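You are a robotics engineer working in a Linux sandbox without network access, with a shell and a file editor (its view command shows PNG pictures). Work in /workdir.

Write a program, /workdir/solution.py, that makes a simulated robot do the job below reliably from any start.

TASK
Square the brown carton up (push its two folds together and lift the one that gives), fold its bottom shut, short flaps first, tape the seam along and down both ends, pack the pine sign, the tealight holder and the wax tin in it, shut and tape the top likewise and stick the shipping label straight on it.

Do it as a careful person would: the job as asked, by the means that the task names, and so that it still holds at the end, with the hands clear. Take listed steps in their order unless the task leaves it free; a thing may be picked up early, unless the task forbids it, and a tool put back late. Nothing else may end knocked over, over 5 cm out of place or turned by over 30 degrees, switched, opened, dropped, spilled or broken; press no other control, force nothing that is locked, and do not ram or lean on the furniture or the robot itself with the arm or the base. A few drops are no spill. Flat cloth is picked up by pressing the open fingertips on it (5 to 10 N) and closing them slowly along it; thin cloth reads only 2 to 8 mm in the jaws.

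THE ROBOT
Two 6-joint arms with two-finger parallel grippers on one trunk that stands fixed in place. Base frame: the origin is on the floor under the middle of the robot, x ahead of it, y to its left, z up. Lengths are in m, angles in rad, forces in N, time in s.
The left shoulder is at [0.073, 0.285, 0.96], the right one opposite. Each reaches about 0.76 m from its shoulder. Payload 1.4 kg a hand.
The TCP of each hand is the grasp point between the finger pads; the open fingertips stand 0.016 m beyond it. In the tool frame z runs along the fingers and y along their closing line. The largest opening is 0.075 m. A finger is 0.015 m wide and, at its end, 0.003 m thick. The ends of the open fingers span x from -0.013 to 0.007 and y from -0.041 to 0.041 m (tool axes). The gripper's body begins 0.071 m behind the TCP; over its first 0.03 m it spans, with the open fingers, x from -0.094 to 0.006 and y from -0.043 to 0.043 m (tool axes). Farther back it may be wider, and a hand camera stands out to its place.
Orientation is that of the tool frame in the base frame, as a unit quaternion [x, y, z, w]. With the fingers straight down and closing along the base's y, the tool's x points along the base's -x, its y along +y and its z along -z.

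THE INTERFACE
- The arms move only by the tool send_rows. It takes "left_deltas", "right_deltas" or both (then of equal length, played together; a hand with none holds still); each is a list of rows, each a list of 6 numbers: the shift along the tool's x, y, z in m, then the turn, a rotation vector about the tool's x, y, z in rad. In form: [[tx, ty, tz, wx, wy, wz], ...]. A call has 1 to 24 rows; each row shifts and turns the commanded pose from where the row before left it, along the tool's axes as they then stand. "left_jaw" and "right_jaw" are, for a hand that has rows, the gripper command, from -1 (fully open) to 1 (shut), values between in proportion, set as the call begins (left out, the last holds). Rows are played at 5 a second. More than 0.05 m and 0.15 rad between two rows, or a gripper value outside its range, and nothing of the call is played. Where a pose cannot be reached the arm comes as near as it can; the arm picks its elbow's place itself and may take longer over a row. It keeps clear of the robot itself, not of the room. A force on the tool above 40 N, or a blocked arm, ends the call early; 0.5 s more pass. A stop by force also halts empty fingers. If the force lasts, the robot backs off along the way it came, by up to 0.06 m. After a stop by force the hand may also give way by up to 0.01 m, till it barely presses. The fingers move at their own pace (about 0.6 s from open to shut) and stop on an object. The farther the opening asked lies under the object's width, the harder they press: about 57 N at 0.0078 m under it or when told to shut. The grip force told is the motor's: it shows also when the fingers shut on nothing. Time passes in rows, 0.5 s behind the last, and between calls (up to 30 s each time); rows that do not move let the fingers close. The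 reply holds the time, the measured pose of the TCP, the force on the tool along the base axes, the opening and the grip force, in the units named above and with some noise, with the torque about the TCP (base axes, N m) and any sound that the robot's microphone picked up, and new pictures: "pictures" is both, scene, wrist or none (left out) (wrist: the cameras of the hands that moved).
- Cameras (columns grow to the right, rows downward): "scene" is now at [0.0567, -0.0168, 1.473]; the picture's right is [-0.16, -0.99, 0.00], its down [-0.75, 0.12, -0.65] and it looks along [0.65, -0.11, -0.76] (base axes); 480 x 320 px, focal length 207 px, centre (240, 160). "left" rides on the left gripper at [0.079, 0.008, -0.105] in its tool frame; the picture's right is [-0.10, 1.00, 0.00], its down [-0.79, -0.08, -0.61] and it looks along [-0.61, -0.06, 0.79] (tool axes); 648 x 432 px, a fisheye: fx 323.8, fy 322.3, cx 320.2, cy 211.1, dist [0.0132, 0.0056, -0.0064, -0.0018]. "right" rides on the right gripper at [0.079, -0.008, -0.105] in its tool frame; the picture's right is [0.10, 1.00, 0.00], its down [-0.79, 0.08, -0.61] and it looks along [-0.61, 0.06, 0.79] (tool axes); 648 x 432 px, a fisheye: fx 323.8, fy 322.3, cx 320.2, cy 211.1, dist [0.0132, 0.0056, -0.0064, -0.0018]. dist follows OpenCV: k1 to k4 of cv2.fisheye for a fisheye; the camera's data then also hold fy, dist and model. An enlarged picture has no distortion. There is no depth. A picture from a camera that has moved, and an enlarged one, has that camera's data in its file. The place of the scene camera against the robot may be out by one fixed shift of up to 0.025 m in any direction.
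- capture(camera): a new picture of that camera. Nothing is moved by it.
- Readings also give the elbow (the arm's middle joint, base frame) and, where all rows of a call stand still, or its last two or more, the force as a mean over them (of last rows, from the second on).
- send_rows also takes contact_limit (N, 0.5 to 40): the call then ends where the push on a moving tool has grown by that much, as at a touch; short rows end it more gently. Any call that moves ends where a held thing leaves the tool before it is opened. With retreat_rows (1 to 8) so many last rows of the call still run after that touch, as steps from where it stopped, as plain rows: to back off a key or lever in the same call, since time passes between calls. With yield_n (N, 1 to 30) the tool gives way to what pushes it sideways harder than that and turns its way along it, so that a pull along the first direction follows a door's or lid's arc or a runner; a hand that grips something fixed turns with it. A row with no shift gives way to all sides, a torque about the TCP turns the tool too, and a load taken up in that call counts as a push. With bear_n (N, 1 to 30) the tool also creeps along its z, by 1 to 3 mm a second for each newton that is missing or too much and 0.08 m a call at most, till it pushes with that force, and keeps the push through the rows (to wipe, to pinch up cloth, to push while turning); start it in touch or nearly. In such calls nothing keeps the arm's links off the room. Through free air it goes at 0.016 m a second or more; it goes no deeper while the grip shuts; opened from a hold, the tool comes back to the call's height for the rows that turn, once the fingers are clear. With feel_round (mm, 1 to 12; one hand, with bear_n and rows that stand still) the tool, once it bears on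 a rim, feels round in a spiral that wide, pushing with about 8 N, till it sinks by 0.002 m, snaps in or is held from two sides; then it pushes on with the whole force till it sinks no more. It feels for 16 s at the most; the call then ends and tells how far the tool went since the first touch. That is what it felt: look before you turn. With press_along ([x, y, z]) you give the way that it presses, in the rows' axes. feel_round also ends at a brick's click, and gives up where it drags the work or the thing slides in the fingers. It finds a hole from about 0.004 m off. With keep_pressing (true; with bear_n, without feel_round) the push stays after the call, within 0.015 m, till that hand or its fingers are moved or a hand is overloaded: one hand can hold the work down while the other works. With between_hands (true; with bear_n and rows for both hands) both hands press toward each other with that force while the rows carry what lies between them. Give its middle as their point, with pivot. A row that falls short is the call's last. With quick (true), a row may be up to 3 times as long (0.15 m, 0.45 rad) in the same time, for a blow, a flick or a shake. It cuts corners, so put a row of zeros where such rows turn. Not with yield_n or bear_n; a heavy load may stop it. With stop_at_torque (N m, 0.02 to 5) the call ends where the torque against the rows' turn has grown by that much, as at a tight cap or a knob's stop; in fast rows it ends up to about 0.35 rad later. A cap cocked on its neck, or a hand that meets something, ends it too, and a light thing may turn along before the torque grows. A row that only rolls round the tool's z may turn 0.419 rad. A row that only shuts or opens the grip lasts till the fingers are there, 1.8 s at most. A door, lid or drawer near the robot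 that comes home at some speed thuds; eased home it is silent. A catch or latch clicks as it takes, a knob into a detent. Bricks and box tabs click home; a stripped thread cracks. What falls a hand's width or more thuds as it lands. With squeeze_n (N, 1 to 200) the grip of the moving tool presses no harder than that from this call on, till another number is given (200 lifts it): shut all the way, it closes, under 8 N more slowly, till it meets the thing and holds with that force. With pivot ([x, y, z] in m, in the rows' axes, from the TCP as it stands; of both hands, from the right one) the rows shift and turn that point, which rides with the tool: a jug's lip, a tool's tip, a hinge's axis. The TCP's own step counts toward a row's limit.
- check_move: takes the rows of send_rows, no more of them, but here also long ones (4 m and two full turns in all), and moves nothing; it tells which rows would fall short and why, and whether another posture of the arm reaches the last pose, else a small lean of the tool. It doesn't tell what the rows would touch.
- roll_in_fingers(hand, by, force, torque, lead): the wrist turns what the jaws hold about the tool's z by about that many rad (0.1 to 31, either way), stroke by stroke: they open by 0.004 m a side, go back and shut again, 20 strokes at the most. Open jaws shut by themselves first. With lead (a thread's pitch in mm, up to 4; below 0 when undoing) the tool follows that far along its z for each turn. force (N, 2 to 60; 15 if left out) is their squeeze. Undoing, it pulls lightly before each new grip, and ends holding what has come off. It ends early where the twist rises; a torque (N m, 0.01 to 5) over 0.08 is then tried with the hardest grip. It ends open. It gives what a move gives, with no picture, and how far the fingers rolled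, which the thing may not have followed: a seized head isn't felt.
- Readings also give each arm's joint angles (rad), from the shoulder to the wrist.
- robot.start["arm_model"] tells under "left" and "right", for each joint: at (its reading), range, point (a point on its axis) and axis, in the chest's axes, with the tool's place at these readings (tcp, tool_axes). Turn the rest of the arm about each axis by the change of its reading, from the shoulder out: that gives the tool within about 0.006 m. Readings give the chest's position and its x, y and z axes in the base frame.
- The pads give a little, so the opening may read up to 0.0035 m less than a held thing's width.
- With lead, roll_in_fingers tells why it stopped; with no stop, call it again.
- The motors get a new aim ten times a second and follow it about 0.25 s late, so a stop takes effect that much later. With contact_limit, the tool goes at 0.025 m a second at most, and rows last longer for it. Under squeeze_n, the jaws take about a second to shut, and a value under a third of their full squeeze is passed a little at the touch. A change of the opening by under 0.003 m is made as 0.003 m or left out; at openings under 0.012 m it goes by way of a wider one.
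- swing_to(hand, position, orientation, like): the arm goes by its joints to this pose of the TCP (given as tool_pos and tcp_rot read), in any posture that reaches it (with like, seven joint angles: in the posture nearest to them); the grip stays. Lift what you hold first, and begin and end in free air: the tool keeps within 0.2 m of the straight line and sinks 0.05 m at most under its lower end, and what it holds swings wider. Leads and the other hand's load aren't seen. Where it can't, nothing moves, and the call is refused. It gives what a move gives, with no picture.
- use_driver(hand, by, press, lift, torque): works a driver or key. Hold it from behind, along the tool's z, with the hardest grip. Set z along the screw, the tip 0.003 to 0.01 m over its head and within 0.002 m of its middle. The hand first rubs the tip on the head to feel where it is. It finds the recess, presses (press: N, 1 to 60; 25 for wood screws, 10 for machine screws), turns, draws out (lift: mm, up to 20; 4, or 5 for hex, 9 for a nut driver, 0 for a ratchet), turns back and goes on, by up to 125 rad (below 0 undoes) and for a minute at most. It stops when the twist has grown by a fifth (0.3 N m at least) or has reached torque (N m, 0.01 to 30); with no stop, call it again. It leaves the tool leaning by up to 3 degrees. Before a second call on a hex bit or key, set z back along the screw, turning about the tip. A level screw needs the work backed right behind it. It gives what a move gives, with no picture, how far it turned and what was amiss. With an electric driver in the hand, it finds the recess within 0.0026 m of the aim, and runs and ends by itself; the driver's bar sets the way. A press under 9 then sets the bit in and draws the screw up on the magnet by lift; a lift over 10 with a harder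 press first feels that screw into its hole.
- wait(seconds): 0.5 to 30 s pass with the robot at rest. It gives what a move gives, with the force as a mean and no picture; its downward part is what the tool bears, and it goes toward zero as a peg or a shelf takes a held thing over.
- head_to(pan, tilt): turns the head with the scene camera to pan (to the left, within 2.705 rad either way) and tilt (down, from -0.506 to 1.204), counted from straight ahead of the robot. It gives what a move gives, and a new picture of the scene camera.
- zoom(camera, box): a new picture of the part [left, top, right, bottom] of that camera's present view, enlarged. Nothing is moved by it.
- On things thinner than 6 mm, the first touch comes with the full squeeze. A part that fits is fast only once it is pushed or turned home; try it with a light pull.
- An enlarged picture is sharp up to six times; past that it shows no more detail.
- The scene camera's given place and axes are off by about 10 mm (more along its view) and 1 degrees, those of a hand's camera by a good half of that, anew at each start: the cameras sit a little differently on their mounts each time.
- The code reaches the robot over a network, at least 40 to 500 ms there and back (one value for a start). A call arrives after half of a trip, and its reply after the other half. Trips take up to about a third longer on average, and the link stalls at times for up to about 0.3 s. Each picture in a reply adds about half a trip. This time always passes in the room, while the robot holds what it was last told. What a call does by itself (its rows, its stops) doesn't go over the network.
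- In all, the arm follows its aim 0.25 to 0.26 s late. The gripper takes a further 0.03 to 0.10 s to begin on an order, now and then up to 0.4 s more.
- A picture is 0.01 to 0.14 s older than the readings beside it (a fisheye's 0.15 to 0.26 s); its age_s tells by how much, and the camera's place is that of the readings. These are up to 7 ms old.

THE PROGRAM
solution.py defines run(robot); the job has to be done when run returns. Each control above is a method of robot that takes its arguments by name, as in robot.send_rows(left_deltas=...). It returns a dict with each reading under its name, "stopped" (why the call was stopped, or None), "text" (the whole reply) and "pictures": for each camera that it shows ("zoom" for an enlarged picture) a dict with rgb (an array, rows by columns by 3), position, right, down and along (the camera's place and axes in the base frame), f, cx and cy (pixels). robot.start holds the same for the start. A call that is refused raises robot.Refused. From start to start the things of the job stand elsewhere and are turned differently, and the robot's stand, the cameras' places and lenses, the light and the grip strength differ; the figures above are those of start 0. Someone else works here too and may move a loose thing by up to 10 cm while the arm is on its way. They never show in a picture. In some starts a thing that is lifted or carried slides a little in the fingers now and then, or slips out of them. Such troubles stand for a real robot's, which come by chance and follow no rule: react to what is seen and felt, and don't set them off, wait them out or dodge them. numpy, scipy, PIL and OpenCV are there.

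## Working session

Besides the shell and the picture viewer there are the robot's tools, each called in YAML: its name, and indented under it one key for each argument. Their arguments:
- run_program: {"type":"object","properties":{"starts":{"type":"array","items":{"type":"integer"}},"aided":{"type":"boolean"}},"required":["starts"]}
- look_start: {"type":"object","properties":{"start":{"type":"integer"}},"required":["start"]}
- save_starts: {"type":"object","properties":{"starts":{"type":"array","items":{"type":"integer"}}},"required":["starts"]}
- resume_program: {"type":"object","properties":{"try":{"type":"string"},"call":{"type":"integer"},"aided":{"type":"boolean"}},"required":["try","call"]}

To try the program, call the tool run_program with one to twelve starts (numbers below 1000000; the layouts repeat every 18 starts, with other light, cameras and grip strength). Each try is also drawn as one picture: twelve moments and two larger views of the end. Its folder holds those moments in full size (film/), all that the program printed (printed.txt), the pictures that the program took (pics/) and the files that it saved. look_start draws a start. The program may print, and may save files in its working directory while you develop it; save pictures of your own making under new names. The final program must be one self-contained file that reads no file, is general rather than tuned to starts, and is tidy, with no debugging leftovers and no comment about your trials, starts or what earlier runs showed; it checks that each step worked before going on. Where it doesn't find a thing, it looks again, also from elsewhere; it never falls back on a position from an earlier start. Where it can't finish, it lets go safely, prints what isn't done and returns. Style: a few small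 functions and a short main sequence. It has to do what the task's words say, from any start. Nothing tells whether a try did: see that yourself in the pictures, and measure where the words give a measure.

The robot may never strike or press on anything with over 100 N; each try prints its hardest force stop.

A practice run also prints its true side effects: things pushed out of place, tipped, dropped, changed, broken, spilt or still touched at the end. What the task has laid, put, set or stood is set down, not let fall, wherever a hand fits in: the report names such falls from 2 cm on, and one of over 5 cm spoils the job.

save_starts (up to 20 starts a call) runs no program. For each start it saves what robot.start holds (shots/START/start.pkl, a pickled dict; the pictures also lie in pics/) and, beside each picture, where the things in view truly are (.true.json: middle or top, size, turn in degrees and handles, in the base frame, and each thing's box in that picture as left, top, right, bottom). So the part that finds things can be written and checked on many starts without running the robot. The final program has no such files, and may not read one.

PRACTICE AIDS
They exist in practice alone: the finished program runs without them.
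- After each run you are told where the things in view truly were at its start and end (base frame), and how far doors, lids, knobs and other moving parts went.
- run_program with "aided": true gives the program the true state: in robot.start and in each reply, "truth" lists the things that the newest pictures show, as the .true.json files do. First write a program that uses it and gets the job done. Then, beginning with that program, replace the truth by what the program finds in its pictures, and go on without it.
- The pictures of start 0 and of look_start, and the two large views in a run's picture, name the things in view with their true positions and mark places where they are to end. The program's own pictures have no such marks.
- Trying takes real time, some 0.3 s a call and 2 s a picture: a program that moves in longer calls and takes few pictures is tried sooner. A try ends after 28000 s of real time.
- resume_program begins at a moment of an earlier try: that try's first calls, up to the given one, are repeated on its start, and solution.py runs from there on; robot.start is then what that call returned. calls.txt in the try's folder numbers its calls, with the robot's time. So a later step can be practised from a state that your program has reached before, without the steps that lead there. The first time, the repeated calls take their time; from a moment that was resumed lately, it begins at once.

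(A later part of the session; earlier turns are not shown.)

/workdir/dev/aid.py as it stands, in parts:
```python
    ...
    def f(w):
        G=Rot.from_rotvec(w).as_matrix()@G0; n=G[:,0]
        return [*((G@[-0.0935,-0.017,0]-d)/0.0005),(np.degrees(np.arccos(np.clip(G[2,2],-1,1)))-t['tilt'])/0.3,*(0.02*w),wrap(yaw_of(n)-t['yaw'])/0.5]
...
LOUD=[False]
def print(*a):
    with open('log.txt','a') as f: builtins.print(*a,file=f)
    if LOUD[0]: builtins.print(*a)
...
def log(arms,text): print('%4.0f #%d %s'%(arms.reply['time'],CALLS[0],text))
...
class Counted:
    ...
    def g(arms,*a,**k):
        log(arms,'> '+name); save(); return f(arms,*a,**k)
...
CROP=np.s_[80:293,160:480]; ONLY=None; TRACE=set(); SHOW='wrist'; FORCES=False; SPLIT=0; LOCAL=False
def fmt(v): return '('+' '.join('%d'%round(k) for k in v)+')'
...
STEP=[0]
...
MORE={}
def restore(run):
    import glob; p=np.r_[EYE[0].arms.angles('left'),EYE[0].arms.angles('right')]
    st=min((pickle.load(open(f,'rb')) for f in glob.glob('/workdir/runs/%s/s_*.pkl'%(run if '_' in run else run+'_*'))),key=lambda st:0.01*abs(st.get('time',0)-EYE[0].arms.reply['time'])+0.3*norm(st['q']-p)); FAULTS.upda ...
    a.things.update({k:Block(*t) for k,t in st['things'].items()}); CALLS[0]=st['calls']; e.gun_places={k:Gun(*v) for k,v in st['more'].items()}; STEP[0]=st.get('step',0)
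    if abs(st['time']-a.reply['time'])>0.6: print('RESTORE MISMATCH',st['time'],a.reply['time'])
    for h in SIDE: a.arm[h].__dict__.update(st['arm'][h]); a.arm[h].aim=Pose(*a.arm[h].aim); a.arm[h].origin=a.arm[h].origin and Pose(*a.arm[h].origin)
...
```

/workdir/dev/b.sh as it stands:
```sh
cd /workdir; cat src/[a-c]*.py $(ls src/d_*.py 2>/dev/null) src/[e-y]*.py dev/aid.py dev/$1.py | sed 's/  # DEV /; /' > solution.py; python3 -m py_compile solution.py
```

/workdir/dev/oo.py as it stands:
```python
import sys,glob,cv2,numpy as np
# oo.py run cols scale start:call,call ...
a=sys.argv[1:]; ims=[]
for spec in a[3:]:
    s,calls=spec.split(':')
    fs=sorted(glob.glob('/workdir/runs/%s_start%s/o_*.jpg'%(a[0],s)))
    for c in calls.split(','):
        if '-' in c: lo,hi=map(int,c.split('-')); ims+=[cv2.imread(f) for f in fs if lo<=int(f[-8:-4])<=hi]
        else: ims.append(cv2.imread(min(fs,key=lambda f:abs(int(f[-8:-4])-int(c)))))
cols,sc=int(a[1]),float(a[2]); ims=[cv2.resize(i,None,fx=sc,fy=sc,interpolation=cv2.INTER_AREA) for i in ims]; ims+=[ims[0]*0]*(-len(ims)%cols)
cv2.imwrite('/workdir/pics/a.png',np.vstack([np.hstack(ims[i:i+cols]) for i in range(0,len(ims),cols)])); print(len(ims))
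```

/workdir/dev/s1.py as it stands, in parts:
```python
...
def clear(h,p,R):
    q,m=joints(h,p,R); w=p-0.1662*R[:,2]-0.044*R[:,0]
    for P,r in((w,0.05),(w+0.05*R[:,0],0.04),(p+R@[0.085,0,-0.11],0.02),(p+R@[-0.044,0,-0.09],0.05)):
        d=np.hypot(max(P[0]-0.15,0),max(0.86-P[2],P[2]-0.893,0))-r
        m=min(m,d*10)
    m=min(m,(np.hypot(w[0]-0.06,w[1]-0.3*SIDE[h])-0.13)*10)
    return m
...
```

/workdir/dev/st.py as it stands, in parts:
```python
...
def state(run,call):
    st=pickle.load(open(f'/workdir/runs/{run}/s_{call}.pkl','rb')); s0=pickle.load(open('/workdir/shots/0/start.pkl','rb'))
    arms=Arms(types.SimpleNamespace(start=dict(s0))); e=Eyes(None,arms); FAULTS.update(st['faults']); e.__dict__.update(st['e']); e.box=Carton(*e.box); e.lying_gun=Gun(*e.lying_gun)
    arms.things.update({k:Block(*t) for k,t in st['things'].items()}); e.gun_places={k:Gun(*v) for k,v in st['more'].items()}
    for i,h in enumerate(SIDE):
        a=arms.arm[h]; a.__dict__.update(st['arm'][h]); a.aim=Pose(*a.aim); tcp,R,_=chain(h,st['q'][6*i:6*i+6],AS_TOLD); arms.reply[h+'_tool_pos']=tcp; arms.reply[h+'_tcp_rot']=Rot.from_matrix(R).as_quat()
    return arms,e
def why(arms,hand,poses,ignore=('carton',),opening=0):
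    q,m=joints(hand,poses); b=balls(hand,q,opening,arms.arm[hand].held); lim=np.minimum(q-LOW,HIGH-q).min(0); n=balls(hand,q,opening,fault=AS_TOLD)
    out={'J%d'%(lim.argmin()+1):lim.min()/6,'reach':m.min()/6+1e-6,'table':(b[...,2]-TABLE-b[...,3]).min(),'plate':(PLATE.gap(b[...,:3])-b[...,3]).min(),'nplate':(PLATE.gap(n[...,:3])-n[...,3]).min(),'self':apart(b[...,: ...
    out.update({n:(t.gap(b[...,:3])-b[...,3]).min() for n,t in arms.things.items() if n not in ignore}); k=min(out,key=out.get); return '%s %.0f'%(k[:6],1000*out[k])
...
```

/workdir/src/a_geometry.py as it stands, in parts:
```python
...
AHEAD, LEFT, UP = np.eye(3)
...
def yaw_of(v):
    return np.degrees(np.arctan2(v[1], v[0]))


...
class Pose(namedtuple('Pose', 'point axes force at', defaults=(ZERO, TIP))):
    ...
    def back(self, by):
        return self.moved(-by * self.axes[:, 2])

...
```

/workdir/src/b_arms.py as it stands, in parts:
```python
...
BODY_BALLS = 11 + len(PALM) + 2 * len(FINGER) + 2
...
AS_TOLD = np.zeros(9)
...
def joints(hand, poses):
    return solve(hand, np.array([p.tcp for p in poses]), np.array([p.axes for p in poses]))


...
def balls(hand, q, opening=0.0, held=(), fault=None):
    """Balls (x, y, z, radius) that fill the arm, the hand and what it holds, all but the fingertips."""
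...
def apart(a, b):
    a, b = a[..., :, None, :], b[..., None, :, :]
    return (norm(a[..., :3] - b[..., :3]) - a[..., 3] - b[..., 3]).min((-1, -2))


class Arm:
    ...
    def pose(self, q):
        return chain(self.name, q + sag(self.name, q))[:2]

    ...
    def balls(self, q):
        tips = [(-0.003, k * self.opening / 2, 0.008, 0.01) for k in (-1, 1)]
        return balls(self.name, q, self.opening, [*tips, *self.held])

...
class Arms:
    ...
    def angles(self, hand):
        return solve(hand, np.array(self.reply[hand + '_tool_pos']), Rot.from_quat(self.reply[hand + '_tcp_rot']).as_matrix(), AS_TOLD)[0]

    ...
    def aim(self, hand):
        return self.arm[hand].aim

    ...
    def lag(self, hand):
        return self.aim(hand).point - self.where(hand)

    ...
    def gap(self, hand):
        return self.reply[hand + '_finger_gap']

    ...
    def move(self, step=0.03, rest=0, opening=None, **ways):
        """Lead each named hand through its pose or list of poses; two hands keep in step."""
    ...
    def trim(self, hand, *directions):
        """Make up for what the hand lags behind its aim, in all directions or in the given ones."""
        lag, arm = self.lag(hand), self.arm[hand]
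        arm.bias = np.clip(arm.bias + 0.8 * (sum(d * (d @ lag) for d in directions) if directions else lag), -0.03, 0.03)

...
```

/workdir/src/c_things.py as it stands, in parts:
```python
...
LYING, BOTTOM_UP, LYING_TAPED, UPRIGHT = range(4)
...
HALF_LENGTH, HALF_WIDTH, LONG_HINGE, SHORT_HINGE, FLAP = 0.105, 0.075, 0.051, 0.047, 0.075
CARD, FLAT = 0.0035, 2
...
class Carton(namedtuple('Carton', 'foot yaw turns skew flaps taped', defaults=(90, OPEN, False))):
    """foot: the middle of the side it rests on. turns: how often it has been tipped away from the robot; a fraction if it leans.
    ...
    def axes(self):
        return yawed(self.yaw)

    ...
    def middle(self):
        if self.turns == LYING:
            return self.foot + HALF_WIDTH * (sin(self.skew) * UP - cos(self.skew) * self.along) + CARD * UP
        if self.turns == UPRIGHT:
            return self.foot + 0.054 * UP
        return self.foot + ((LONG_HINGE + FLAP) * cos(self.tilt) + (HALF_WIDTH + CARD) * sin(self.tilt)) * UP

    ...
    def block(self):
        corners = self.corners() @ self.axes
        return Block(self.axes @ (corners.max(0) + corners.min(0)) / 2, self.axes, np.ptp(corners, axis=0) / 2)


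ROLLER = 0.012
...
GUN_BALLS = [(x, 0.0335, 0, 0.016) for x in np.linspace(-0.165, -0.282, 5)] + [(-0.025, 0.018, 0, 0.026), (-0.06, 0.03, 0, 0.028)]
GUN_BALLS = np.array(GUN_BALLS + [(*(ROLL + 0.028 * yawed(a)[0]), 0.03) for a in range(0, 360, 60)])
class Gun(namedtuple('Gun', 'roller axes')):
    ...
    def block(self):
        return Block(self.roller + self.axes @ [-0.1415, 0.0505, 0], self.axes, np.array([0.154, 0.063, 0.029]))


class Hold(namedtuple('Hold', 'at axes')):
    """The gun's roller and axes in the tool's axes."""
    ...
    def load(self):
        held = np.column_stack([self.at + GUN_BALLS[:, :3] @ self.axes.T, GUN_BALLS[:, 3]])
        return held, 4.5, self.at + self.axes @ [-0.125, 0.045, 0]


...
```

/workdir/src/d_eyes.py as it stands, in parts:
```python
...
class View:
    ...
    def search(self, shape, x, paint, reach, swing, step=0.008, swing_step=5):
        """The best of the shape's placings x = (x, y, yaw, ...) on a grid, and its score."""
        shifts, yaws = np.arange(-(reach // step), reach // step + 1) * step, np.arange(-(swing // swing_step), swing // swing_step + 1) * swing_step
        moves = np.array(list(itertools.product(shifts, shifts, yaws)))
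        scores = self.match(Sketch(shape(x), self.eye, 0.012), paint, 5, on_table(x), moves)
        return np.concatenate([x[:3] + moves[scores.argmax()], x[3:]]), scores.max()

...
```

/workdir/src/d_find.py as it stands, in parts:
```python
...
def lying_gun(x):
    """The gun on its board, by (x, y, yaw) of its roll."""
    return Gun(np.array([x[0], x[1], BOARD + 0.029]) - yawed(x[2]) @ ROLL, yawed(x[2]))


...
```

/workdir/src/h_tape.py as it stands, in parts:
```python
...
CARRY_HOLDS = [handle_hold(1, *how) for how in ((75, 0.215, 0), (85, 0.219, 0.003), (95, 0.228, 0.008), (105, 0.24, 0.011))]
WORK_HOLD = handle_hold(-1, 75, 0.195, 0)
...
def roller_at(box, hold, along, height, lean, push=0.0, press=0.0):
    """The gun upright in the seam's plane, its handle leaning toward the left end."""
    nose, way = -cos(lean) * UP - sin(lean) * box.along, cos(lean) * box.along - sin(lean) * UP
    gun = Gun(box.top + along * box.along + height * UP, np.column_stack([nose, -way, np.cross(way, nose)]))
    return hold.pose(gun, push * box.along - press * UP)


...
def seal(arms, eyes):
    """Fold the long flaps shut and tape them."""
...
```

```bash
cd /workdir && cat > /tmp/q.py <<'P'
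exec(open('/workdir/dev/st.py').read())
import re,os
seen={}
for run in sorted(glob.glob('runs/200_start*')+glob.glob('runs/194_start*')+glob.glob('runs/188_start*')):
    s=int(run.split('start')[1]); L=open(run+'/log.txt').read()
    m=re.search(r'#(\d+) STEP 1 ',L)
    if s%18 in seen: continue
    arms,e=state(run[5:],int(m[1])); seen[s%18]=(run,int(m[1]))
for k in sorted(seen):
    run,c=seen[k]; arms,e=state(run[5:],c); g=e.gun_places['stand']; b=arms.things['black board']; f=arms.things['feeder']
    body=g.roller+GUN_BALLS[:,:3]@g.axes.T
    print(k,run[5:],'board',b.middle[:2],'%.0f'%yaw_of(b.axes[:,0]),'site',e.site[:2],'stand',(g.hub-b.middle)[:2]@b.axes[:2,:2],'%.0f'%yaw_of(g.axes[:,0]),'feeder %.0f'%(1000*(f.gap(body)-GUN_BALLS[:,3]).min()),
      why(arms,'left',[WORK_HOLD.pose(g).back(by) for by in (0,0.08)],['gun','black board','carton'],0.06), why(arms,'left',[CARRY_HOLDS[0].pose(g).back(by) for by in (0,0.08)],['gun','black board','carton'],0.06))
pickle.dump(seen,open('/tmp/seen.pkl','wb'))
P
python3 /tmp/q.py
```

```text
0 188_start108 board [0.568 0.276] 3 site [ 0.377 -0.   ] stand [-0.085  0.09 ] -80 feeder 43 table 48 J6 30
1 188_start109 board [0.438 0.332] -0 site [0.387 0.03 ] stand [-0.085  0.04 ] -70 feeder 41 table 48 J6 22
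2 188_start110 board [0.495 0.275] -1 site [ 0.385 -0.02 ] stand [-0.085  0.065] -80 feeder 43 table 48 J6 20
3 188_start111 board [0.5   0.421] -3 site [0.376 0.03 ] stand [-0.085  0.01 ] -70 feeder 41 J4 42 J6 19
4 188_start112 board [0.52  0.267] -6 site [ 0.441 -0.02 ] stand [-0.085  0.065] -80 feeder 42 table 48 J6 30
5 188_start113 board [0.509 0.369] 5 site [0.378 0.03 ] stand [-0.065  0.01 ] -80 feeder 25 feeder 45 J6 22
6 188_start114 board [0.585 0.381] 3 site [0.398 0.03 ] stand [-0.085  0.01 ] -80 feeder 44 table 48 J6 27
7 188_start115 board [0.495 0.26 ] -4 site [ 0.406 -0.03 ] stand [-0.085  0.065] -80 feeder 42 table 48 J6 25
8 188_start116 board [0.41  0.405] -1 site [0.38 0.03] stand [-0.065  0.01 ] -70 feeder 22 table 48 J6 12
9 188_start117 board [0.508 0.32 ] 1 site [0.377 0.02 ] stand [-0.085  0.01 ] -80 feeder 44 table 48 J6 32
10 194_start118 board [0.427 0.482] -3 site [0.382 0.03 ] stand [-0.045  0.01 ] -70 feeder 2 table 48 J6 -17
11 188_start101 board [0.477 0.35 ] 5 site [0.38 0.03] stand [-0.065  0.01 ] -80 feeder 25 feeder 47 J6 24
12 194_start120 board [0.489 0.328] -10 site [0.378 0.03 ] stand [-0.085  0.01 ] -80 feeder 42 table 48 J6 23
13 194_start121 board [0.564 0.311] -2 site [0.396 0.03 ] stand [-0.085  0.065] -80 feeder 42 table 48 J6 27
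14 188_start104 board [0.364 0.283] -1 site [ 0.35 -0.01] stand [-0.065  0.04 ] -70 feeder 21 plate 6 nplate 7
15 194_start123 board [0.363 0.27 ] 1 site [ 0.34 -0.02] stand [-0.065  0.065] -70 feeder 22 plate 12 nplate 9
16 194_start124 board [0.382 0.368] 5 site [0.33 0.03] stand [-0.045  0.01 ] -70 feeder 3 table 48 J6 2
17 194_start125 board [0.395 0.295] -2 site [ 0.38 -0.  ] stand [-0.065  0.01 ] -80 feeder 24 plate 47 J6 26
```

```bash
cd /workdir && cat > /tmp/q.py <<'P'
exec(open('/workdir/dev/st.py').read())
seen=pickle.load(open('/tmp/seen.pkl','rb'))
for k in (14,15,16,10,8):
    run,c=seen[k]; arms,e=state(run[5:],c); b=arms.things['black board']; f=arms.things['feeder']
    rows=[]
    for yaw in (-50,-60,-70,-80,-90,-100):
      for ahead in (-0.105,-0.085,-0.075,-0.065,-0.055,-0.045,-0.02,0.0):
        for aside in (-0.07,-0.05,-0.03,-0.01,0.01,0.04,0.065,0.09,0.11):
            g=lying_gun([*(b.middle + b.axes @ [ahead, aside, 0])[:2], yaw]); body=g.roller+GUN_BALLS[:,:3]@g.axes.T
            fe=1000*(f.gap(body)-GUN_BALLS[:,3]).min()
            w=why(arms,'left',[WORK_HOLD.pose(g).back(by) for by in (0,0.08)],['gun','black board','carton'],0.06)
            cs=[why(arms,'left',[h.pose(g).back(by) for by in (0,0.08)],['gun','black board','carton'],0.06) for h in CARRY_HOLDS[:1]]
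            car=max(cs,key=lambda s:float(s.split()[1]))
            box=Carton(e.site,-30,BOTTOM_UP); toc=1000*min(box.block().gap(g.roller)-0.012,box._replace(yaw=0).block().gap(g.roller)-0.012)
            rows.append((min(fe,float(w.split()[1]),float(car.split()[1])),yaw,ahead,aside,round(fe),w,car,round(toc)))
    print(k)
    for r in sorted(rows,reverse=True)[:7]: print('  ',r[1:])
P
python3 /tmp/q.py
```

```text
14
   (-90, -0.065, -0.07, 57, 'feeder 30', 'nplate 29', 22)
   (-60, 0.0, -0.07, 28, 'nplate 23', 'feeder 23', -26)
   (-70, -0.02, -0.07, 32, 'nplate 23', 'feeder 26', -19)
   (-90, -0.065, -0.05, 43, 'feeder 30', 'J6 23', 31)
   (-80, -0.045, -0.05, 28, 'nplate 22', 'feeder 33', 6)
   (-80, -0.045, -0.07, 44, 'nplate 22', 'feeder 33', -14)
   (-90, -0.055, -0.05, 35, 'feeder 20', 'J6 25', 24)
15
   (-80, -0.045, -0.07, 44, 'nplate 26', 'feeder 30', -18)
   (-80, -0.045, -0.05, 28, 'nplate 25', 'feeder 30', 2)
   (-70, -0.02, -0.07, 33, 'nplate 27', 'feeder 24', -29)
   (-90, -0.065, -0.03, 31, 'feeder 24', 'J6 28', 36)
   (-90, -0.065, -0.05, 43, 'feeder 24', 'nplate 31', 19)
   (-90, -0.065, -0.07, 58, 'feeder 24', 'nplate 31', 10)
   (-90, -0.075, -0.03, 40, 'nplate 23', 'nplate 21', 41)
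16
   (-70, -0.045, -0.07, 44, 'nplate 31', 'feeder 38', 0)
   (-60, -0.02, -0.07, 32, 'nplate 34', 'feeder 30', 22)
   (-70, -0.045, -0.05, 28, 'nplate 32', 'J6 35', 18)
   (-50, 0.0, -0.07, 27, 'nplate 37', 'feeder 27', 27)
   (-70, -0.055, -0.05, 35, 'nplate 23', 'J6 32', 16)
   (-70, -0.055, -0.07, 49, 'nplate 22', 'J6 45', -4)
   (-70, -0.055, -0.03, 24, 'plate 30', 'J6 20', 36)
10
   (-50, -0.055, -0.07, 52, 'table 48', 'table 57', 122)
   (-50, -0.065, -0.07, 60, 'table 48', 'nplate 53', 121)
   (-50, -0.075, -0.05, 53, 'table 48', 'J6 46', 141)
   (-50, -0.065, -0.05, 46, 'table 48', 'J6 50', 141)
   (-50, -0.045, -0.07, 45, 'table 48', 'table 57', 124)
   (-50, -0.075, -0.07, 68, 'nplate 45', 'nplate 45', 121)
   (-50, -0.085, -0.05, 61, 'table 48', 'J6 41', 141)
8
   (-70, -0.055, -0.07, 49, 'table 48', 'J6 52', 47)
   (-70, -0.045, -0.07, 43, 'table 48', 'feeder 45', 42)
   (-70, -0.065, -0.07, 56, 'plate 43', 'J6 49', 53)
   (-50, -0.085, 0.065, 41, 'table 48', 'J6 39', 176)
   (-50, -0.085, 0.04, 41, 'table 48', 'nplate 39', 151)
   (-70, -0.065, -0.05, 43, 'table 48', 'J6 38', 69)
   (-60, -0.065, -0.03, 36, 'plate 39', 'nplate 51', 79)
```

```bash
cd /workdir && cat > /tmp/q.py <<'P'
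exec(open('/workdir/dev/st.py').read())
seen=pickle.load(open('/tmp/seen.pkl','rb'))
for k in (14,15,16,10,8,17):
    run,c=seen[k]; arms,e=state(run[5:],c); b=arms.things['black board']; f=arms.things['feeder']
    rows=[]
    for yaw in (-50,-60,-70,-75,-80,-85,-90,-100):
      for ahead in (-0.085,-0.075,-0.065,-0.055,-0.045):
        for aside in (-0.01,0.01,0.025,0.04,0.065,0.09,0.11):
            g=lying_gun([*(b.middle + b.axes @ [ahead, aside, 0])[:2], yaw]); body=g.roller+GUN_BALLS[:,:3]@g.axes.T
            fe=1000*(f.gap(body)-GUN_BALLS[:,3]).min()
            w=why(arms,'left',[WORK_HOLD.pose(g).back(by) for by in (0,0.08)],['gun','black board','carton'],0.05)
            cs=[why(arms,'left',[h.pose(g).back(by) for by in (0,0.08)],['gun','black board','carton'],0.05) for h in CARRY_HOLDS[:1]]
            car=max(cs,key=lambda s:float(s.split()[1]))
            box=Carton(e.site,-30,BOTTOM_UP); toc=1000*min(box.block().gap(g.roller)-0.012,box._replace(yaw=0).block().gap(g.roller)-0.012)
            rows.append((min(fe+5,float(w.split()[1]),float(car.split()[1])+8),yaw,ahead,aside,round(fe),w,car,round(toc)))
    print(k)
    for r in sorted(rows,reverse=True)[:6]: print('  ',r[1:])
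P
python3 /tmp/q.py; python3 - <<'P'
import json
for i in (14,):
  for c in ('scene','left'):
    for t in json.load(open(f'/workdir/shots/{i}/pics/000_{c}.true.json'))['things']:
        if 'feeder' in t['name'] or 'label' in t['name'] or 'black' in t['name']: print(t)
P
```

```text
14
   (-80, -0.055, -0.01, 18, 'nplate 19', 'J6 24', 47)
   (-80, -0.055, 0.01, 14, 'nplate 28', 'J6 10', 67)
   (-85, -0.055, -0.01, 17, 'nplate 34', 'J6 10', 52)
   (-75, -0.055, 0.025, 12, 'plate 21', 'J6 14', 75)
   (-50, -0.055, 0.11, 12, 'nplate 17', 'nplate 12', 138)
   (-60, -0.055, 0.09, 11, 'nplate 25', 'nplate 16', 118)
15
   (-85, -0.065, -0.01, 26, 'nplate 23', 'J6 27', 47)
   (-90, -0.065, -0.01, 25, 'feeder 29', 'J6 14', 54)
   (-85, -0.055, -0.01, 16, 'feeder 32', 'J6 30', 45)
   (-85, -0.065, 0.01, 26, 'nplate 26', 'J6 13', 66)
   (-85, -0.055, 0.01, 16, 'nplate 35', 'J6 17', 65)
   (-80, -0.055, -0.01, 17, 'nplate 20', 'nplate 33', 41)
16
   (-50, -0.065, 0.065, 21, 'nplate 38', 'nplate 22', 132)
   (-60, -0.065, 0.025, 21, 'nplate 34', 'J6 16', 88)
   (-50, -0.065, 0.09, 21, 'table 48', 'J6 15', 157)
   (-60, -0.065, 0.01, 21, 'nplate 22', 'J6 24', 74)
   (-50, -0.065, 0.04, 21, 'nplate 21', 'nplate 20', 108)
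   (-50, -0.075, 0.065, 31, 'nplate 31', 'nplate 12', 130)
10
   (-50, -0.075, -0.01, 34, 'table 48', 'J6 32', 181)
   (-50, -0.085, -0.01, 43, 'table 48', 'J6 28', 181)
   (-50, -0.075, 0.01, 32, 'table 48', 'J6 27', 201)
   (-50, -0.075, 0.025, 32, 'table 48', 'J6 23', 216)
   (-50, -0.085, 0.01, 42, 'table 48', 'J6 22', 201)
   (-50, -0.065, -0.01, 24, 'table 48', 'J6 37', 181)
8
   (-50, -0.085, 0.065, 41, 'table 48', 'J6 39', 176)
   (-50, -0.085, 0.04, 41, 'table 48', 'nplate 44', 151)
   (-50, -0.085, 0.025, 41, 'table 48', 'nplate 38', 136)
   (-60, -0.085, -0.01, 44, 'table 48', 'plate 37', 104)
   (-50, -0.085, 0.01, 41, 'nplate 42', 'plate 34', 121)
   (-50, -0.085, 0.09, 41, 'table 48', 'J6 32', 201)
17
   (-80, -0.075, -0.01, 38, 'nplate 39', 'J6 35', 54)
   (-60, -0.075, 0.11, 31, 'table 48', 'J6 30', 144)
   (-60, -0.075, 0.09, 31, 'nplate 39', 'plate 35', 125)
   (-75, -0.075, 0.025, 32, 'plate 36', 'J6 28', 83)
   (-75, -0.065, -0.01, 29, 'plate 35', 'J6 53', 47)
   (-80, -0.065, -0.01, 28, 'table 48', 'J6 38', 51)
{'name': 'shipping label', 'centre': [0.405, 0.357, 0.83], 'size': [0.076, 0.114, 0.0], 'yaw': -90.0, 'tilt': 0, 'foot_top_z': [0.829, 0.831], 'box': [111, 161, 137, 191]}
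{'name': 'shipping label', 'centre': [0.405, 0.357, 0.83], 'size': [0.076, 0.114, 0.0], 'yaw': -90.0, 'tilt': 0, 'foot_top_z': [0.829, 0.831], 'box': [545, 149, 615, 232]}
```

```bash
cd /workdir && cat > /tmp/q.py <<'P'
exec(open('/workdir/dev/st.py').read())
import re,os
def strip_state(run,c):
    arms,e=state(run,c); box=e.box; aim=arms.aim('left')
    g=roller_at(box,Hold(aim.at,np.eye(3)),-0.06,0.05,15); hold=Hold(aim.at,aim.axes.T@g.axes)
    return arms,e,hold
if __name__=='__main__':
  rows=[]
  for run in sorted(glob.glob('runs/200_start*')+glob.glob('runs/194_start*')+glob.glob('runs/188_start*')):
    L=open(run+'/log.txt').read()
    for m in re.finditer(r'#(\d+) > run_strip\n((?:.*\n){0,24})',L):
        c=int(m[1]); arms,e,hold=strip_state(run[5:],c); box=e.box; end=HALF_LENGTH+CARD+ROLLER
        t=re.search(r'STRIP (\w+)|T seal[^:]*: (.*)',m[2]); res=(t[1] or t[2][-60:]) if t else '?'
        if 'other arm' in m[2][:300]: res='OTHER ARM'
        poses=[roller_at(box,hold,*p) for p in ((-end-0.025,0.05,15),(-end-0.025,-0.052,12),(-end,-0.05,6),(-end,0.004,8))]
        q=joints('left',poses)[0]; R=arms.body('right'); Lb=arms.arm['left'].balls(q)
        Rn=balls('right',arms.angles('right'),0,fault=AS_TOLD); Ln=balls('left',q,0.02,fault=AS_TOLD)
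        rows.append((round(1000*apart(Lb[:,BODY_BALLS:],R).min()),run[5:],c,box.turns,box.foot[:2].round(3),round(box.yaw),'gun',np.round(1000*apart(Lb[:,BODY_BALLS:],R)),'arm',np.round(1000*apart(Ln,Rn)),res[:40]))
  for r in sorted(rows,key=lambda r:r[0])[:36]: print(*r[1:])
  print(len(rows)); print([r[1:3] for r in rows if r[-1]!='True'])
P
cp /tmp/q.py dev/ss.py; python3 /tmp/q.py
```

```text
188_start112 272 1 [ 0.446 -0.029] -30 gun [26. 42. 38. 40.] arm [86. 75. 75. 81.] True
194_start115 277 1 [ 0.408 -0.041] -29 gun [33. 43. 39. 41.] arm [68. 67. 67. 66.] True
194_start124 295 1 [0.331 0.026] -27 gun [39. 38. 35. 33.] arm [98. 65. 65. 78.] True
188_start109 286 1 [0.398 0.032] -28 gun [34. 39. 35. 35.] arm [97. 77. 78. 90.] True
188_start115 272 1 [ 0.41  -0.039] -30 gun [35. 42. 38. 40.] arm [70. 68. 68. 68.] True
194_start122 279 1 [ 0.354 -0.021] -30 gun [40. 38. 35. 35.] arm [77. 67. 67. 78.] True
194_start126 293 1 [ 0.384 -0.013] -34 gun [43. 39. 35. 36.] arm [87. 66. 66. 81.] True
188_start101 274 1 [0.389 0.022] -29 gun [42. 39. 36. 36.] arm [91. 61. 61. 81.] True
188_start111 510 3 [0.391 0.023] -27 gun [44. 40. 36. 37.] arm [83. 55. 53. 59.] True
200_start127 534 3 [0.398 0.025] -31 gun [44. 40. 36. 37.] arm [91. 79. 79. 94.] True
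194_start118 270 1 [0.392 0.019] -31 gun [45. 41. 37. 39.] arm [92. 69. 69. 86.] True
194_start124 559 3 [0.331 0.026] -25 gun [44. 41. 38. 37.] arm [101.  65.  65.  78.] True
200_start129 271 1 [0.379 0.021] -31 gun [44. 41. 37. 38.] arm [79. 55. 53. 56.] True
188_start101 514 3 [0.398 0.023] -27 gun [46. 42. 38. 39.] arm [84. 61. 61. 82.] True
188_start108 521 3 [ 0.39  -0.005] -30 gun [47. 41. 38. 40.] arm [81. 68. 68. 84.] True
188_start111 278 1 [0.393 0.021] -31 gun [45. 41. 38. 39.] arm [80. 54. 53. 57.] True
188_start113 280 1 [0.391 0.022] -30 gun [38. 42. 38. 39.] arm [99. 89. 89. 97.] True
188_start114 330 1 [0.412 0.041] -28 gun [38. 41. 38. 40.] arm [101.  74.  74.  93.] True
188_start114 668 3 [0.419 0.056] -28 gun [47. 42. 38. 39.] arm [96. 76. 76. 94.] True
188_start116 293 1 [0.395 0.021] -29 gun [40. 42. 38. 39.] arm [84. 52. 52. 74.] True
194_start117 549 3 [0.386 0.029] -28 gun [47. 42. 38. 40.] arm [ 92. 108. 105.  96.] True
194_start119 307 1 [0.385 0.016] -29 gun [45. 42. 38. 40.] arm [97. 63. 63. 82.] True
194_start120 282 1 [0.371 0.027] -30 gun [47. 42. 38. 39.] arm [101.  77.  77.  91.] True
194_start120 533 3 [0.387 0.024] -29 gun [46. 42. 38. 39.] arm [93. 77. 76. 92.] True
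194_start121 278 1 [0.402 0.024] -33 gun [48. 42. 38. 41.] arm [100.  72.  71.  88.] True
194_start126 560 3 [ 0.386 -0.005] -27 gun [48. 42. 38. 40.] arm [78. 69. 69. 84.] True
200_start115 308 1 [ 0.406 -0.038] -31 gun [38. 42. 39. 39.] arm [74. 69. 69. 72.] True
200_start120 285 1 [0.371 0.023] -33 gun [47. 42. 38. 40.] arm [103.  76.  76.  90.] True
200_start123 278 1 [ 0.342 -0.024] -34 gun [46. 42. 38. 39.] arm [92. 63. 63. 78.] True
200_start128 275 1 [ 0.387 -0.028] -38 gun [47. 42. 38. 40.] arm [93. 58. 58. 76.] True
200_start128 519 3 [ 0.396 -0.027] -33 gun [46. 41. 38. 39.] arm [82. 59. 58. 77.] True
200_start132 539 1 [0.403 0.038] -33 gun [46. 42. 38. 39.] arm [108.  74.  73.  92.] True
194_start117 284 1 [0.379 0.028] -31 gun [48. 43. 39. 42.] arm [100. 103. 104.  97.] True
194_start121 531 3 [0.409 0.022] -32 gun [47. 42. 39. 40.] arm [91. 75. 75. 91.] True
200_start122 275 1 [ 0.354 -0.016] -33 gun [48. 43. 39. 41.] arm [81. 67. 66. 80.] True
200_start133 286 1 [ 0.413 -0.045] -33 gun [39. 44. 40. 41.] arm [74. 68. 68. 72.]  the arm was blocked; the commanded pose
62
[('194_start115', 521), ('200_start123', 522), ('200_start129', 544), ('200_start133', 286), ('200_start133', 576), ('200_start134', 295)]
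```

```bash
cd /workdir && cat > dev/m3.py <<'P'
TRACE={'roll'}; SHOW='wrist'; SPLIT=1; FORCES=True; LOUD=[1]; CROP=np.s_[40:400,50:590]
def main(arms,eyes):
    restore('200_start129' if arms.reply['time']>900 else '200_start133')
    box=eyes.box; aim=arms.aim('left')
    g=roller_at(box,Hold(aim.at,np.eye(3)),-0.06,0.05,15); hold=MORE['hold']=Hold(aim.at,aim.axes.T@g.axes)
    end, tail = HALF_LENGTH + CARD + ROLLER, 0.055
    def roll(*places, step=0.006, rest=1, trim=()):
        arms.heard.clear()
        arms.move(step=step, rest=rest, left=[roller_at(box, hold, *place) for place in places])
        arms.trim('left', box.across, *trim); print('bias',fmt(1000*arms.arm['left'].bias),'R',fmt(1000*arms.lag('right')),fmt(arms.reply['right_force']))
        return arms.heard.copy()
    roll((-end - 0.025, 0.05, 15), (-end - 0.025, -tail + 0.003, 12), step=0.025, trim=(UP, box.along))
    roll((-end - 0.012, -tail + 0.003, 8), (-end - 0.002, -tail + 0.004, 6), trim=[UP])
    roll((-end, -tail + 0.005, 6, 6), rest=2)
    roll((-end, -0.022, 6, 5))
    roll((-end - 0.012, -0.025, 8))
P
sh dev/b.sh m3
```

```text
(no output)
```

resume_program:
  try: "200_start133"
  call: 286
  aided: true

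```text
start 133: the program ran to its end; ended at 632 s after 14 calls; force stops 0; side effects: tape gun is still touched; order carton back bottom is still touched; tape gun does not stay where it was left; picture: runs/201_start133/film.png
truly, at the start (base frame, m): pine sign middle [0.495, -0.566, 0.764], turned 175.0 degrees; brown carton inside top [0.409, -0.025, 0.818], turned -86.0 degrees; tealight holder middle [0.461, -0.44, 0.775], turned 169.0 degrees; wax tin middle [0.558, -0.453, 0.769], turned 173.0 degrees; shipping label middle [0.563, 0.333, 0.83], turned -93.0 degrees; brown carton back bottom flap middle [0.375, -0.177, 0.751], turned to 0.0 degrees (shut 90.0, open 0.0); brown carton left bottom flap middle [0.367, 0.003, 0.748], turned to 0.0 degrees (shut 90.0, open 0.0); brown carton front bottom flap middle [0.365, -0.028, 0.742], turned to 0.0 degrees (shut 90.0, open 0.0); brown carton back wall middle [0.464, -0.171, 0.751], turned to 178.0 degrees (shut 90.0, open 0.0); brown carton left wall middle [0.452, 0.008, 0.748], turned to 2.0 degrees (shut 90.0, open 0.0); red tape gun middle [0.484, 0.197, 0.784], turned -3.0 degrees; brown carton back top flap middle [0.553, -0.166, 0.751], turned to 0.0 degrees (shut 90.0, open 0.0); brown carton left top flap middle [0.537, 0.014, 0.748], turned to 0.0 degrees (shut 90.0, open 0.0); black work board middle [0.494, 0.264, 0.747], turned -93.0 degrees; red work board middle [0.504, -0.496, 0.747], turned 173.0 degrees
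truly, at the end (base frame, m): brown carton middle [0.349, 0.003, 0.867], turned -124.0 degrees; brown carton inside top [0.413, -0.039, 0.911], turned -124.0 degrees; tealight holder middle [0.461, -0.44, 0.775], turned 169.0 degrees; wax tin middle [0.558, -0.453, 0.769], turned 173.0 degrees; shipping label middle [0.563, 0.333, 0.83], turned -93.0 degrees; brown carton back bottom flap middle [0.444, -0.062, 0.917], turned to 90.4 degrees (shut 90.0, open 0.0); brown carton right bottom flap middle [0.375, -0.097, 0.91], turned to 94.8 degrees (shut 90.0, open 0.0); red tape gun middle [0.318, -0.169, 1.014], turned -165.0 degrees; brown carton back wall middle [0.476, -0.083, 0.866], turned to 90.5 degrees (shut 90.0, open 0.0); brown carton front bottom flap middle [0.381, -0.018, 0.917], turned to 90.4 degrees (shut 90.0, open 0.0); brown carton right wall middle [0.354, -0.129, 0.866], turned to 89.5 degrees (shut 90.0, open 0.0); brown carton left bottom flap middle [0.45, 0.017, 0.911], turned to 93.7 degrees (shut 90.0, open 0.0); brown carton right top flap middle [0.353, -0.129, 0.782], turned to 0.0 degrees (shut 90.0, open 0.0); brown carton left wall middle [0.472, 0.049, 0.866], turned to 89.5 degrees (shut 90.0, open 0.0); brown carton front top flap middle [0.348, 0.003, 0.778], turned to -0.6 degrees (shut 90.0, open 0.0); carton leaflet middle [0.751, -0.165, 0.873], turned -89.0 degrees
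truly, parts that move: brown carton back bottom flap turns from 90 (shut) to 0 (open) degrees: 0 at the start, -12.3 to 90.6 on the way, 90.4 at the end; brown carton left bottom flap turns from 90 (shut) to 0 (open) degrees: 0 at the start, -44.2 to 172 on the way, 93.7 at the end; brown carton front bottom flap turns from 90 (shut) to 0 (open) degrees: 0 at the start, 0 to 90.7 on the way, 90.4 at the end; brown carton back wall turns from 90 (shut) to 0 (open) degrees: 178 at the start, 45 to 178 on the way, 90.5 at the end; brown carton left wall turns from 90 (shut) to 0 (open) degrees: 2 at the start, 2 to 135 on the way, 89.5 at the end; brown carton back top flap turns from 90 (shut) to 0 (open) degrees: 0 at the start, 0 to 3.1 on the way, 1.2 at the end; brown carton left top flap turns from 90 (shut) to 0 (open) degrees: 0 at the start, 0 to 0 on the way, 0 at the end; brown carton right bottom flap turns from 90 (shut) to 0 (open) degrees: 94.8 at the start, 94.8 to 94.8 on the way, 94.8 at the end
 614 #288  .roll L(2 5 -1)F(-3 9 -12) T 1 (0.410 -0.041) y-33 a90[91 91 94 95] G(-4 -141 47) rot(2 0 -1) apart 30
 616 #290  .roll L(1 -3 2)F(1 0 -1) T 1 (0.410 -0.041) y-33 a90[90 90 94 95] G(-6 -137 -55) rot(1 0 -2) apart 45
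bias (3 -2 -1) R (2 0 6) (2 -1 16)
 618 #292  .roll L(-2 5 -4)F(-3 9 -7) T 1 (0.410 -0.041) y-33 a90[90 90 94 95] G(0 -128 -51) rot(2 0 -2) apart 39
 620 #294  .roll L(-1 5 -2)F(-2 8 -7) T 1 (0.410 -0.041) y-33 a90[90 90 94 95] G(-2 -120 -51) rot(2 1 -1) apart 38
bias (1 -1 -2) R (2 0 6) (2 0 17)
     #295 heard: rip
 623 #296  .roll L(-4 -3 0)F(-1 -8 -4) T 1 (0.411 -0.041) y-33 a90[90 90 94 95] G(-4 -118 -52) rot(1 0 0) apart 35
bias (0 0 -2) R (2 0 6) (1 0 17)
     #297 heard: rip
 626 #298  .roll L(-2 -7 13)F(-2 -4 -10) T 1 (0.413 -0.040) y-34 a90[90 90 94 95] G(-9 -116 -38) rot(1 1 1) apart 38
bias (1 -1 -2) R (2 0 6) (2 0 17)
#299 TROUBLE the arm was stopped: stopped in row 4 (left hand): the arm was blocked; the commanded pose is now the measured one
```

```bash
cd /workdir && python3 dev/oo.py 201 3 1 133:287-299; ls runs/201_start133/film; cat runs/201_start133/calls.txt | tail -4 | cut -c1-300
```

```text
6
00_0s.png
01_26s.png
02_58s.png
03_87s.png
04_116s.png
05_149s.png
06_206s.png
07_264s.png
08_332s.png
09_415s.png
10_547s.png
11_632s.png
297 625.6 s send_rows
298 626.0 s capture
299 628.5 s send_rows
300 631.5 s head_to
```

View /workdir/pics/a.png

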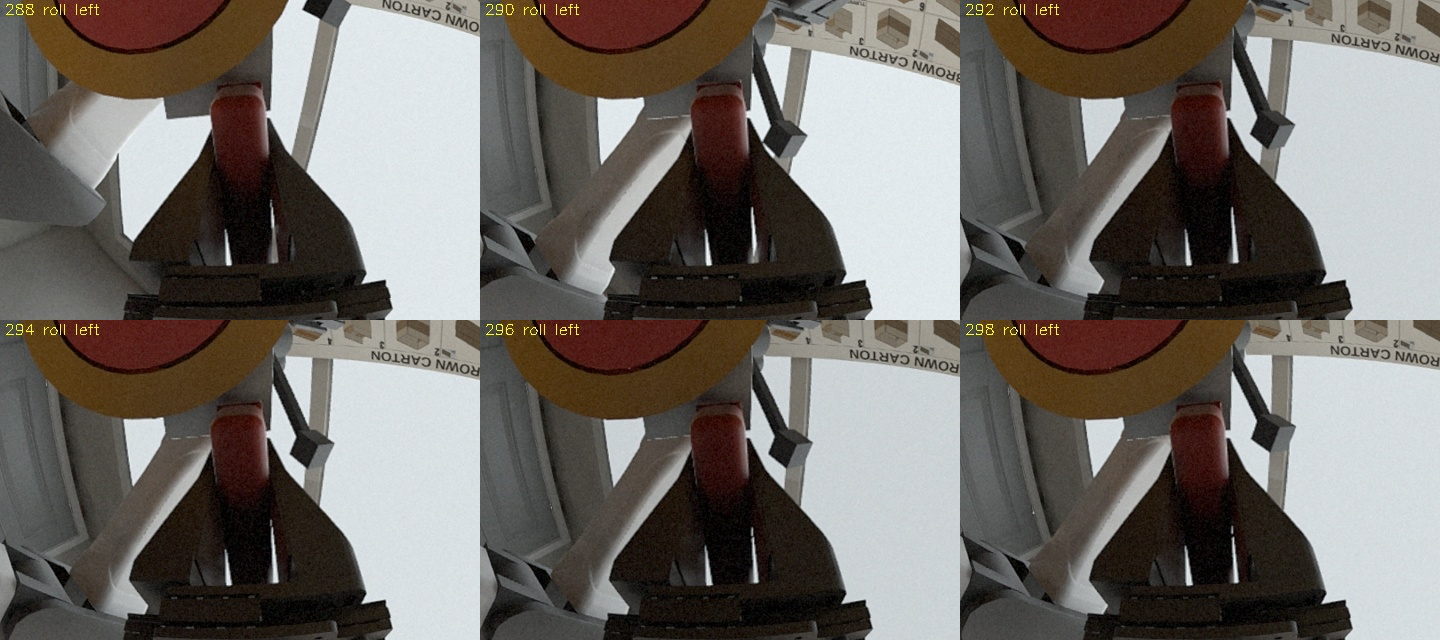

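View /workdir/runs/201_start133/film.png

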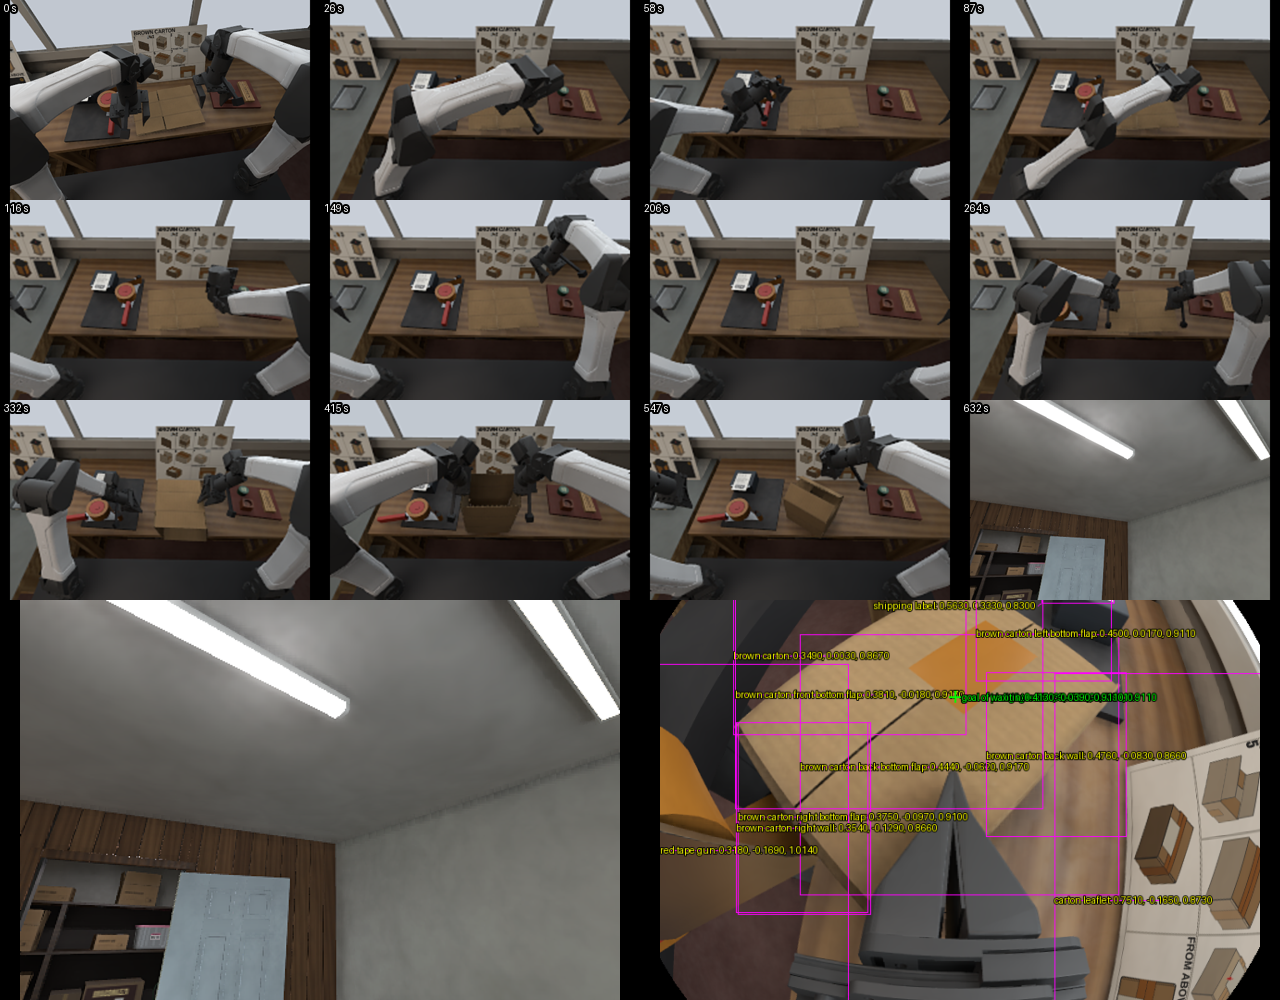

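```bash
cd /workdir && cat > /tmp/q.py <<'P'
import re,glob,collections
C=collections.Counter()
for run in sorted(glob.glob('runs/200_start*')+glob.glob('runs/194_start*')+glob.glob('runs/18[2-8]_start*')):
    try: L=open(run+'/log.txt').read()
    except: continue
    for m in re.finditer(r'#(\d+) > run_strip\n((?:.*\n){0,28})',L):
        c=int(m[1]); body=re.split(r'STRIP|T seal',m[2])[0]
        t=re.search(r'STRIP (\w+)|T seal[^:]*: (.*)',m[2]); res=(t[1] or t[2][-60:]) if t else '?'
        s=['.']*24
        for k,h in re.findall(r'#(\d+) heard: (.*)',body):
            if int(k)-c<24: s[int(k)-c]='B' if 'rip' in h and 'snap' in h else 'r' if 'rip' in h else 's' if 'snap' in h else 'o'
        C[''.join(s)+' '+res[:20]]+=1
        if res!='True' or s[3]!='r' or s[4]!='r': print(run[5:],c,''.join(s),res[:30])
for k,n in C.most_common(): print(n,k)
C=collections.Counter()
for run in sorted(glob.glob('runs/200_start*')+glob.glob('runs/194_start*')+glob.glob('runs/18[2-8]_start*')):
    try: L=open(run+'/log.txt').read()
    except: continue
    for m in re.finditer(r'(held gun off.*)\n.*#(\d+) > tack\n((?:.*\n){0,12})',L):
        c=int(m[2]); body=re.split(r'held gun|T seal',m[3])[0]
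        s=['.']*10
        for k,h in re.findall(r'#(\d+) heard: (.*)',body):
            if int(k)-c<10: s[int(k)-c]='B' if 'rip' in h and 'snap' in h else 'r' if 'rip' in h else 's' if 'snap' in h else 'o'
        t=re.findall(r'BOX.*\[ *(\d+) +(\d+) ',body); nxt=re.search(r'held gun off (\[.*?\])',m[3])
        C[''.join(s)]+=1
        if t and min(int(v) for v in t[0])<86: print(run[5:],c,''.join(s),t[0],m[1][13:],nxt and nxt[1])
print(C)
P
python3 /tmp/q.py
```

```text
194_start115 521 ........................ the arm was stopped: out of re
194_start122 511 ...BBr..rrrr......rBB... True
200_start123 522 ........................  the held thing left the tool;
200_start127 534 ...rBr..rrrr......rBB... True
200_start129 544 ...r.........s.......... the tape does not take hold
200_start133 286 ...r....................  the arm was blocked; the comm
200_start133 576 ........................ the arm was stopped: out of re
200_start134 295 ...rrr....s.......rrs... False
10 ...rrr..rrrr....r.rrs... True
7 ...rrr..rrrr.....r.rrs.. True
5 ...rrr..rrrr......rrs... True
4 ...rrr..rrrr......rBB... True
3 ...rrr..rrrr....r.rBB... True
3 ...rrr..rrrr......r.rrs. True
2 ........................ the arm was stopped:
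2 ...rrr..rrrr......rBs... True
1 ...rrrr..rrr....r.rrs... True
1 ...rrrr.rrrr.......rrB.. True
1 ...rrr..rrrr....r.r.s... True
1 ...rrr..rrrr.........rrs True
1 ...rrrr.rrrr.......rBs.. True
1 ...rrrr.rrrr...r..rBB... True
1 ...rrrr..rrr.......rBs.. True
1 ...rr...rrrr.....r.rrs.. True
1 ...rrrr..rrr....r.rrB... True
1 ...rrr..rrrrr.....rBs... True
1 ...rr.r.rrrr....r.rrs... True
1 ...rrr..rrrr....r.rBs... True
1 ...rrr..rrrr....r.rrB... True
1 ...rrrr..rrr.......rBB.. True
1 ...BBr..rrrr......rBB... True
1 ...rrrr.rrrr.....r.rrs.. True
1 ...rrrr.rrrr.......rBB.. True
1 ...rrrr.rrrr.....r.rBB.. True
1 ...rrrr.rrrr......rrs... True
1 ...rrr..rrrr......rrB... True
1 ........................  the held thing left
1 ...rBr..rrrr......rBB... True
1 ...rrr...rrr....r.rBB... True
1 ...r.........s.......... the tape does not ta
1 ...r....................  the arm was blocked
1 ...rrr....s.......rrs... False
188_start110 281 ..r.sr.... ('53', '55') [-2.  6. -4.] [ 1. -1. -1.] true [-3. -2.  1.] None
200_start130 319 ...rsr.... ('54', '53') [ 16. -34.  11.] [-7. -2.  4.] true [ 33. -12.   0.] None
200_start134 283 ..rrs..... ('79', '79') [-3.  4. -5.] [ 0. -1.  0.] true [-4. -3. -2.] [-21.   3.  -0.]
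Counter({'..rrs.....': 59, '..rrB.....': 4, '..r.sr....': 1, '...rsr....': 1})
```

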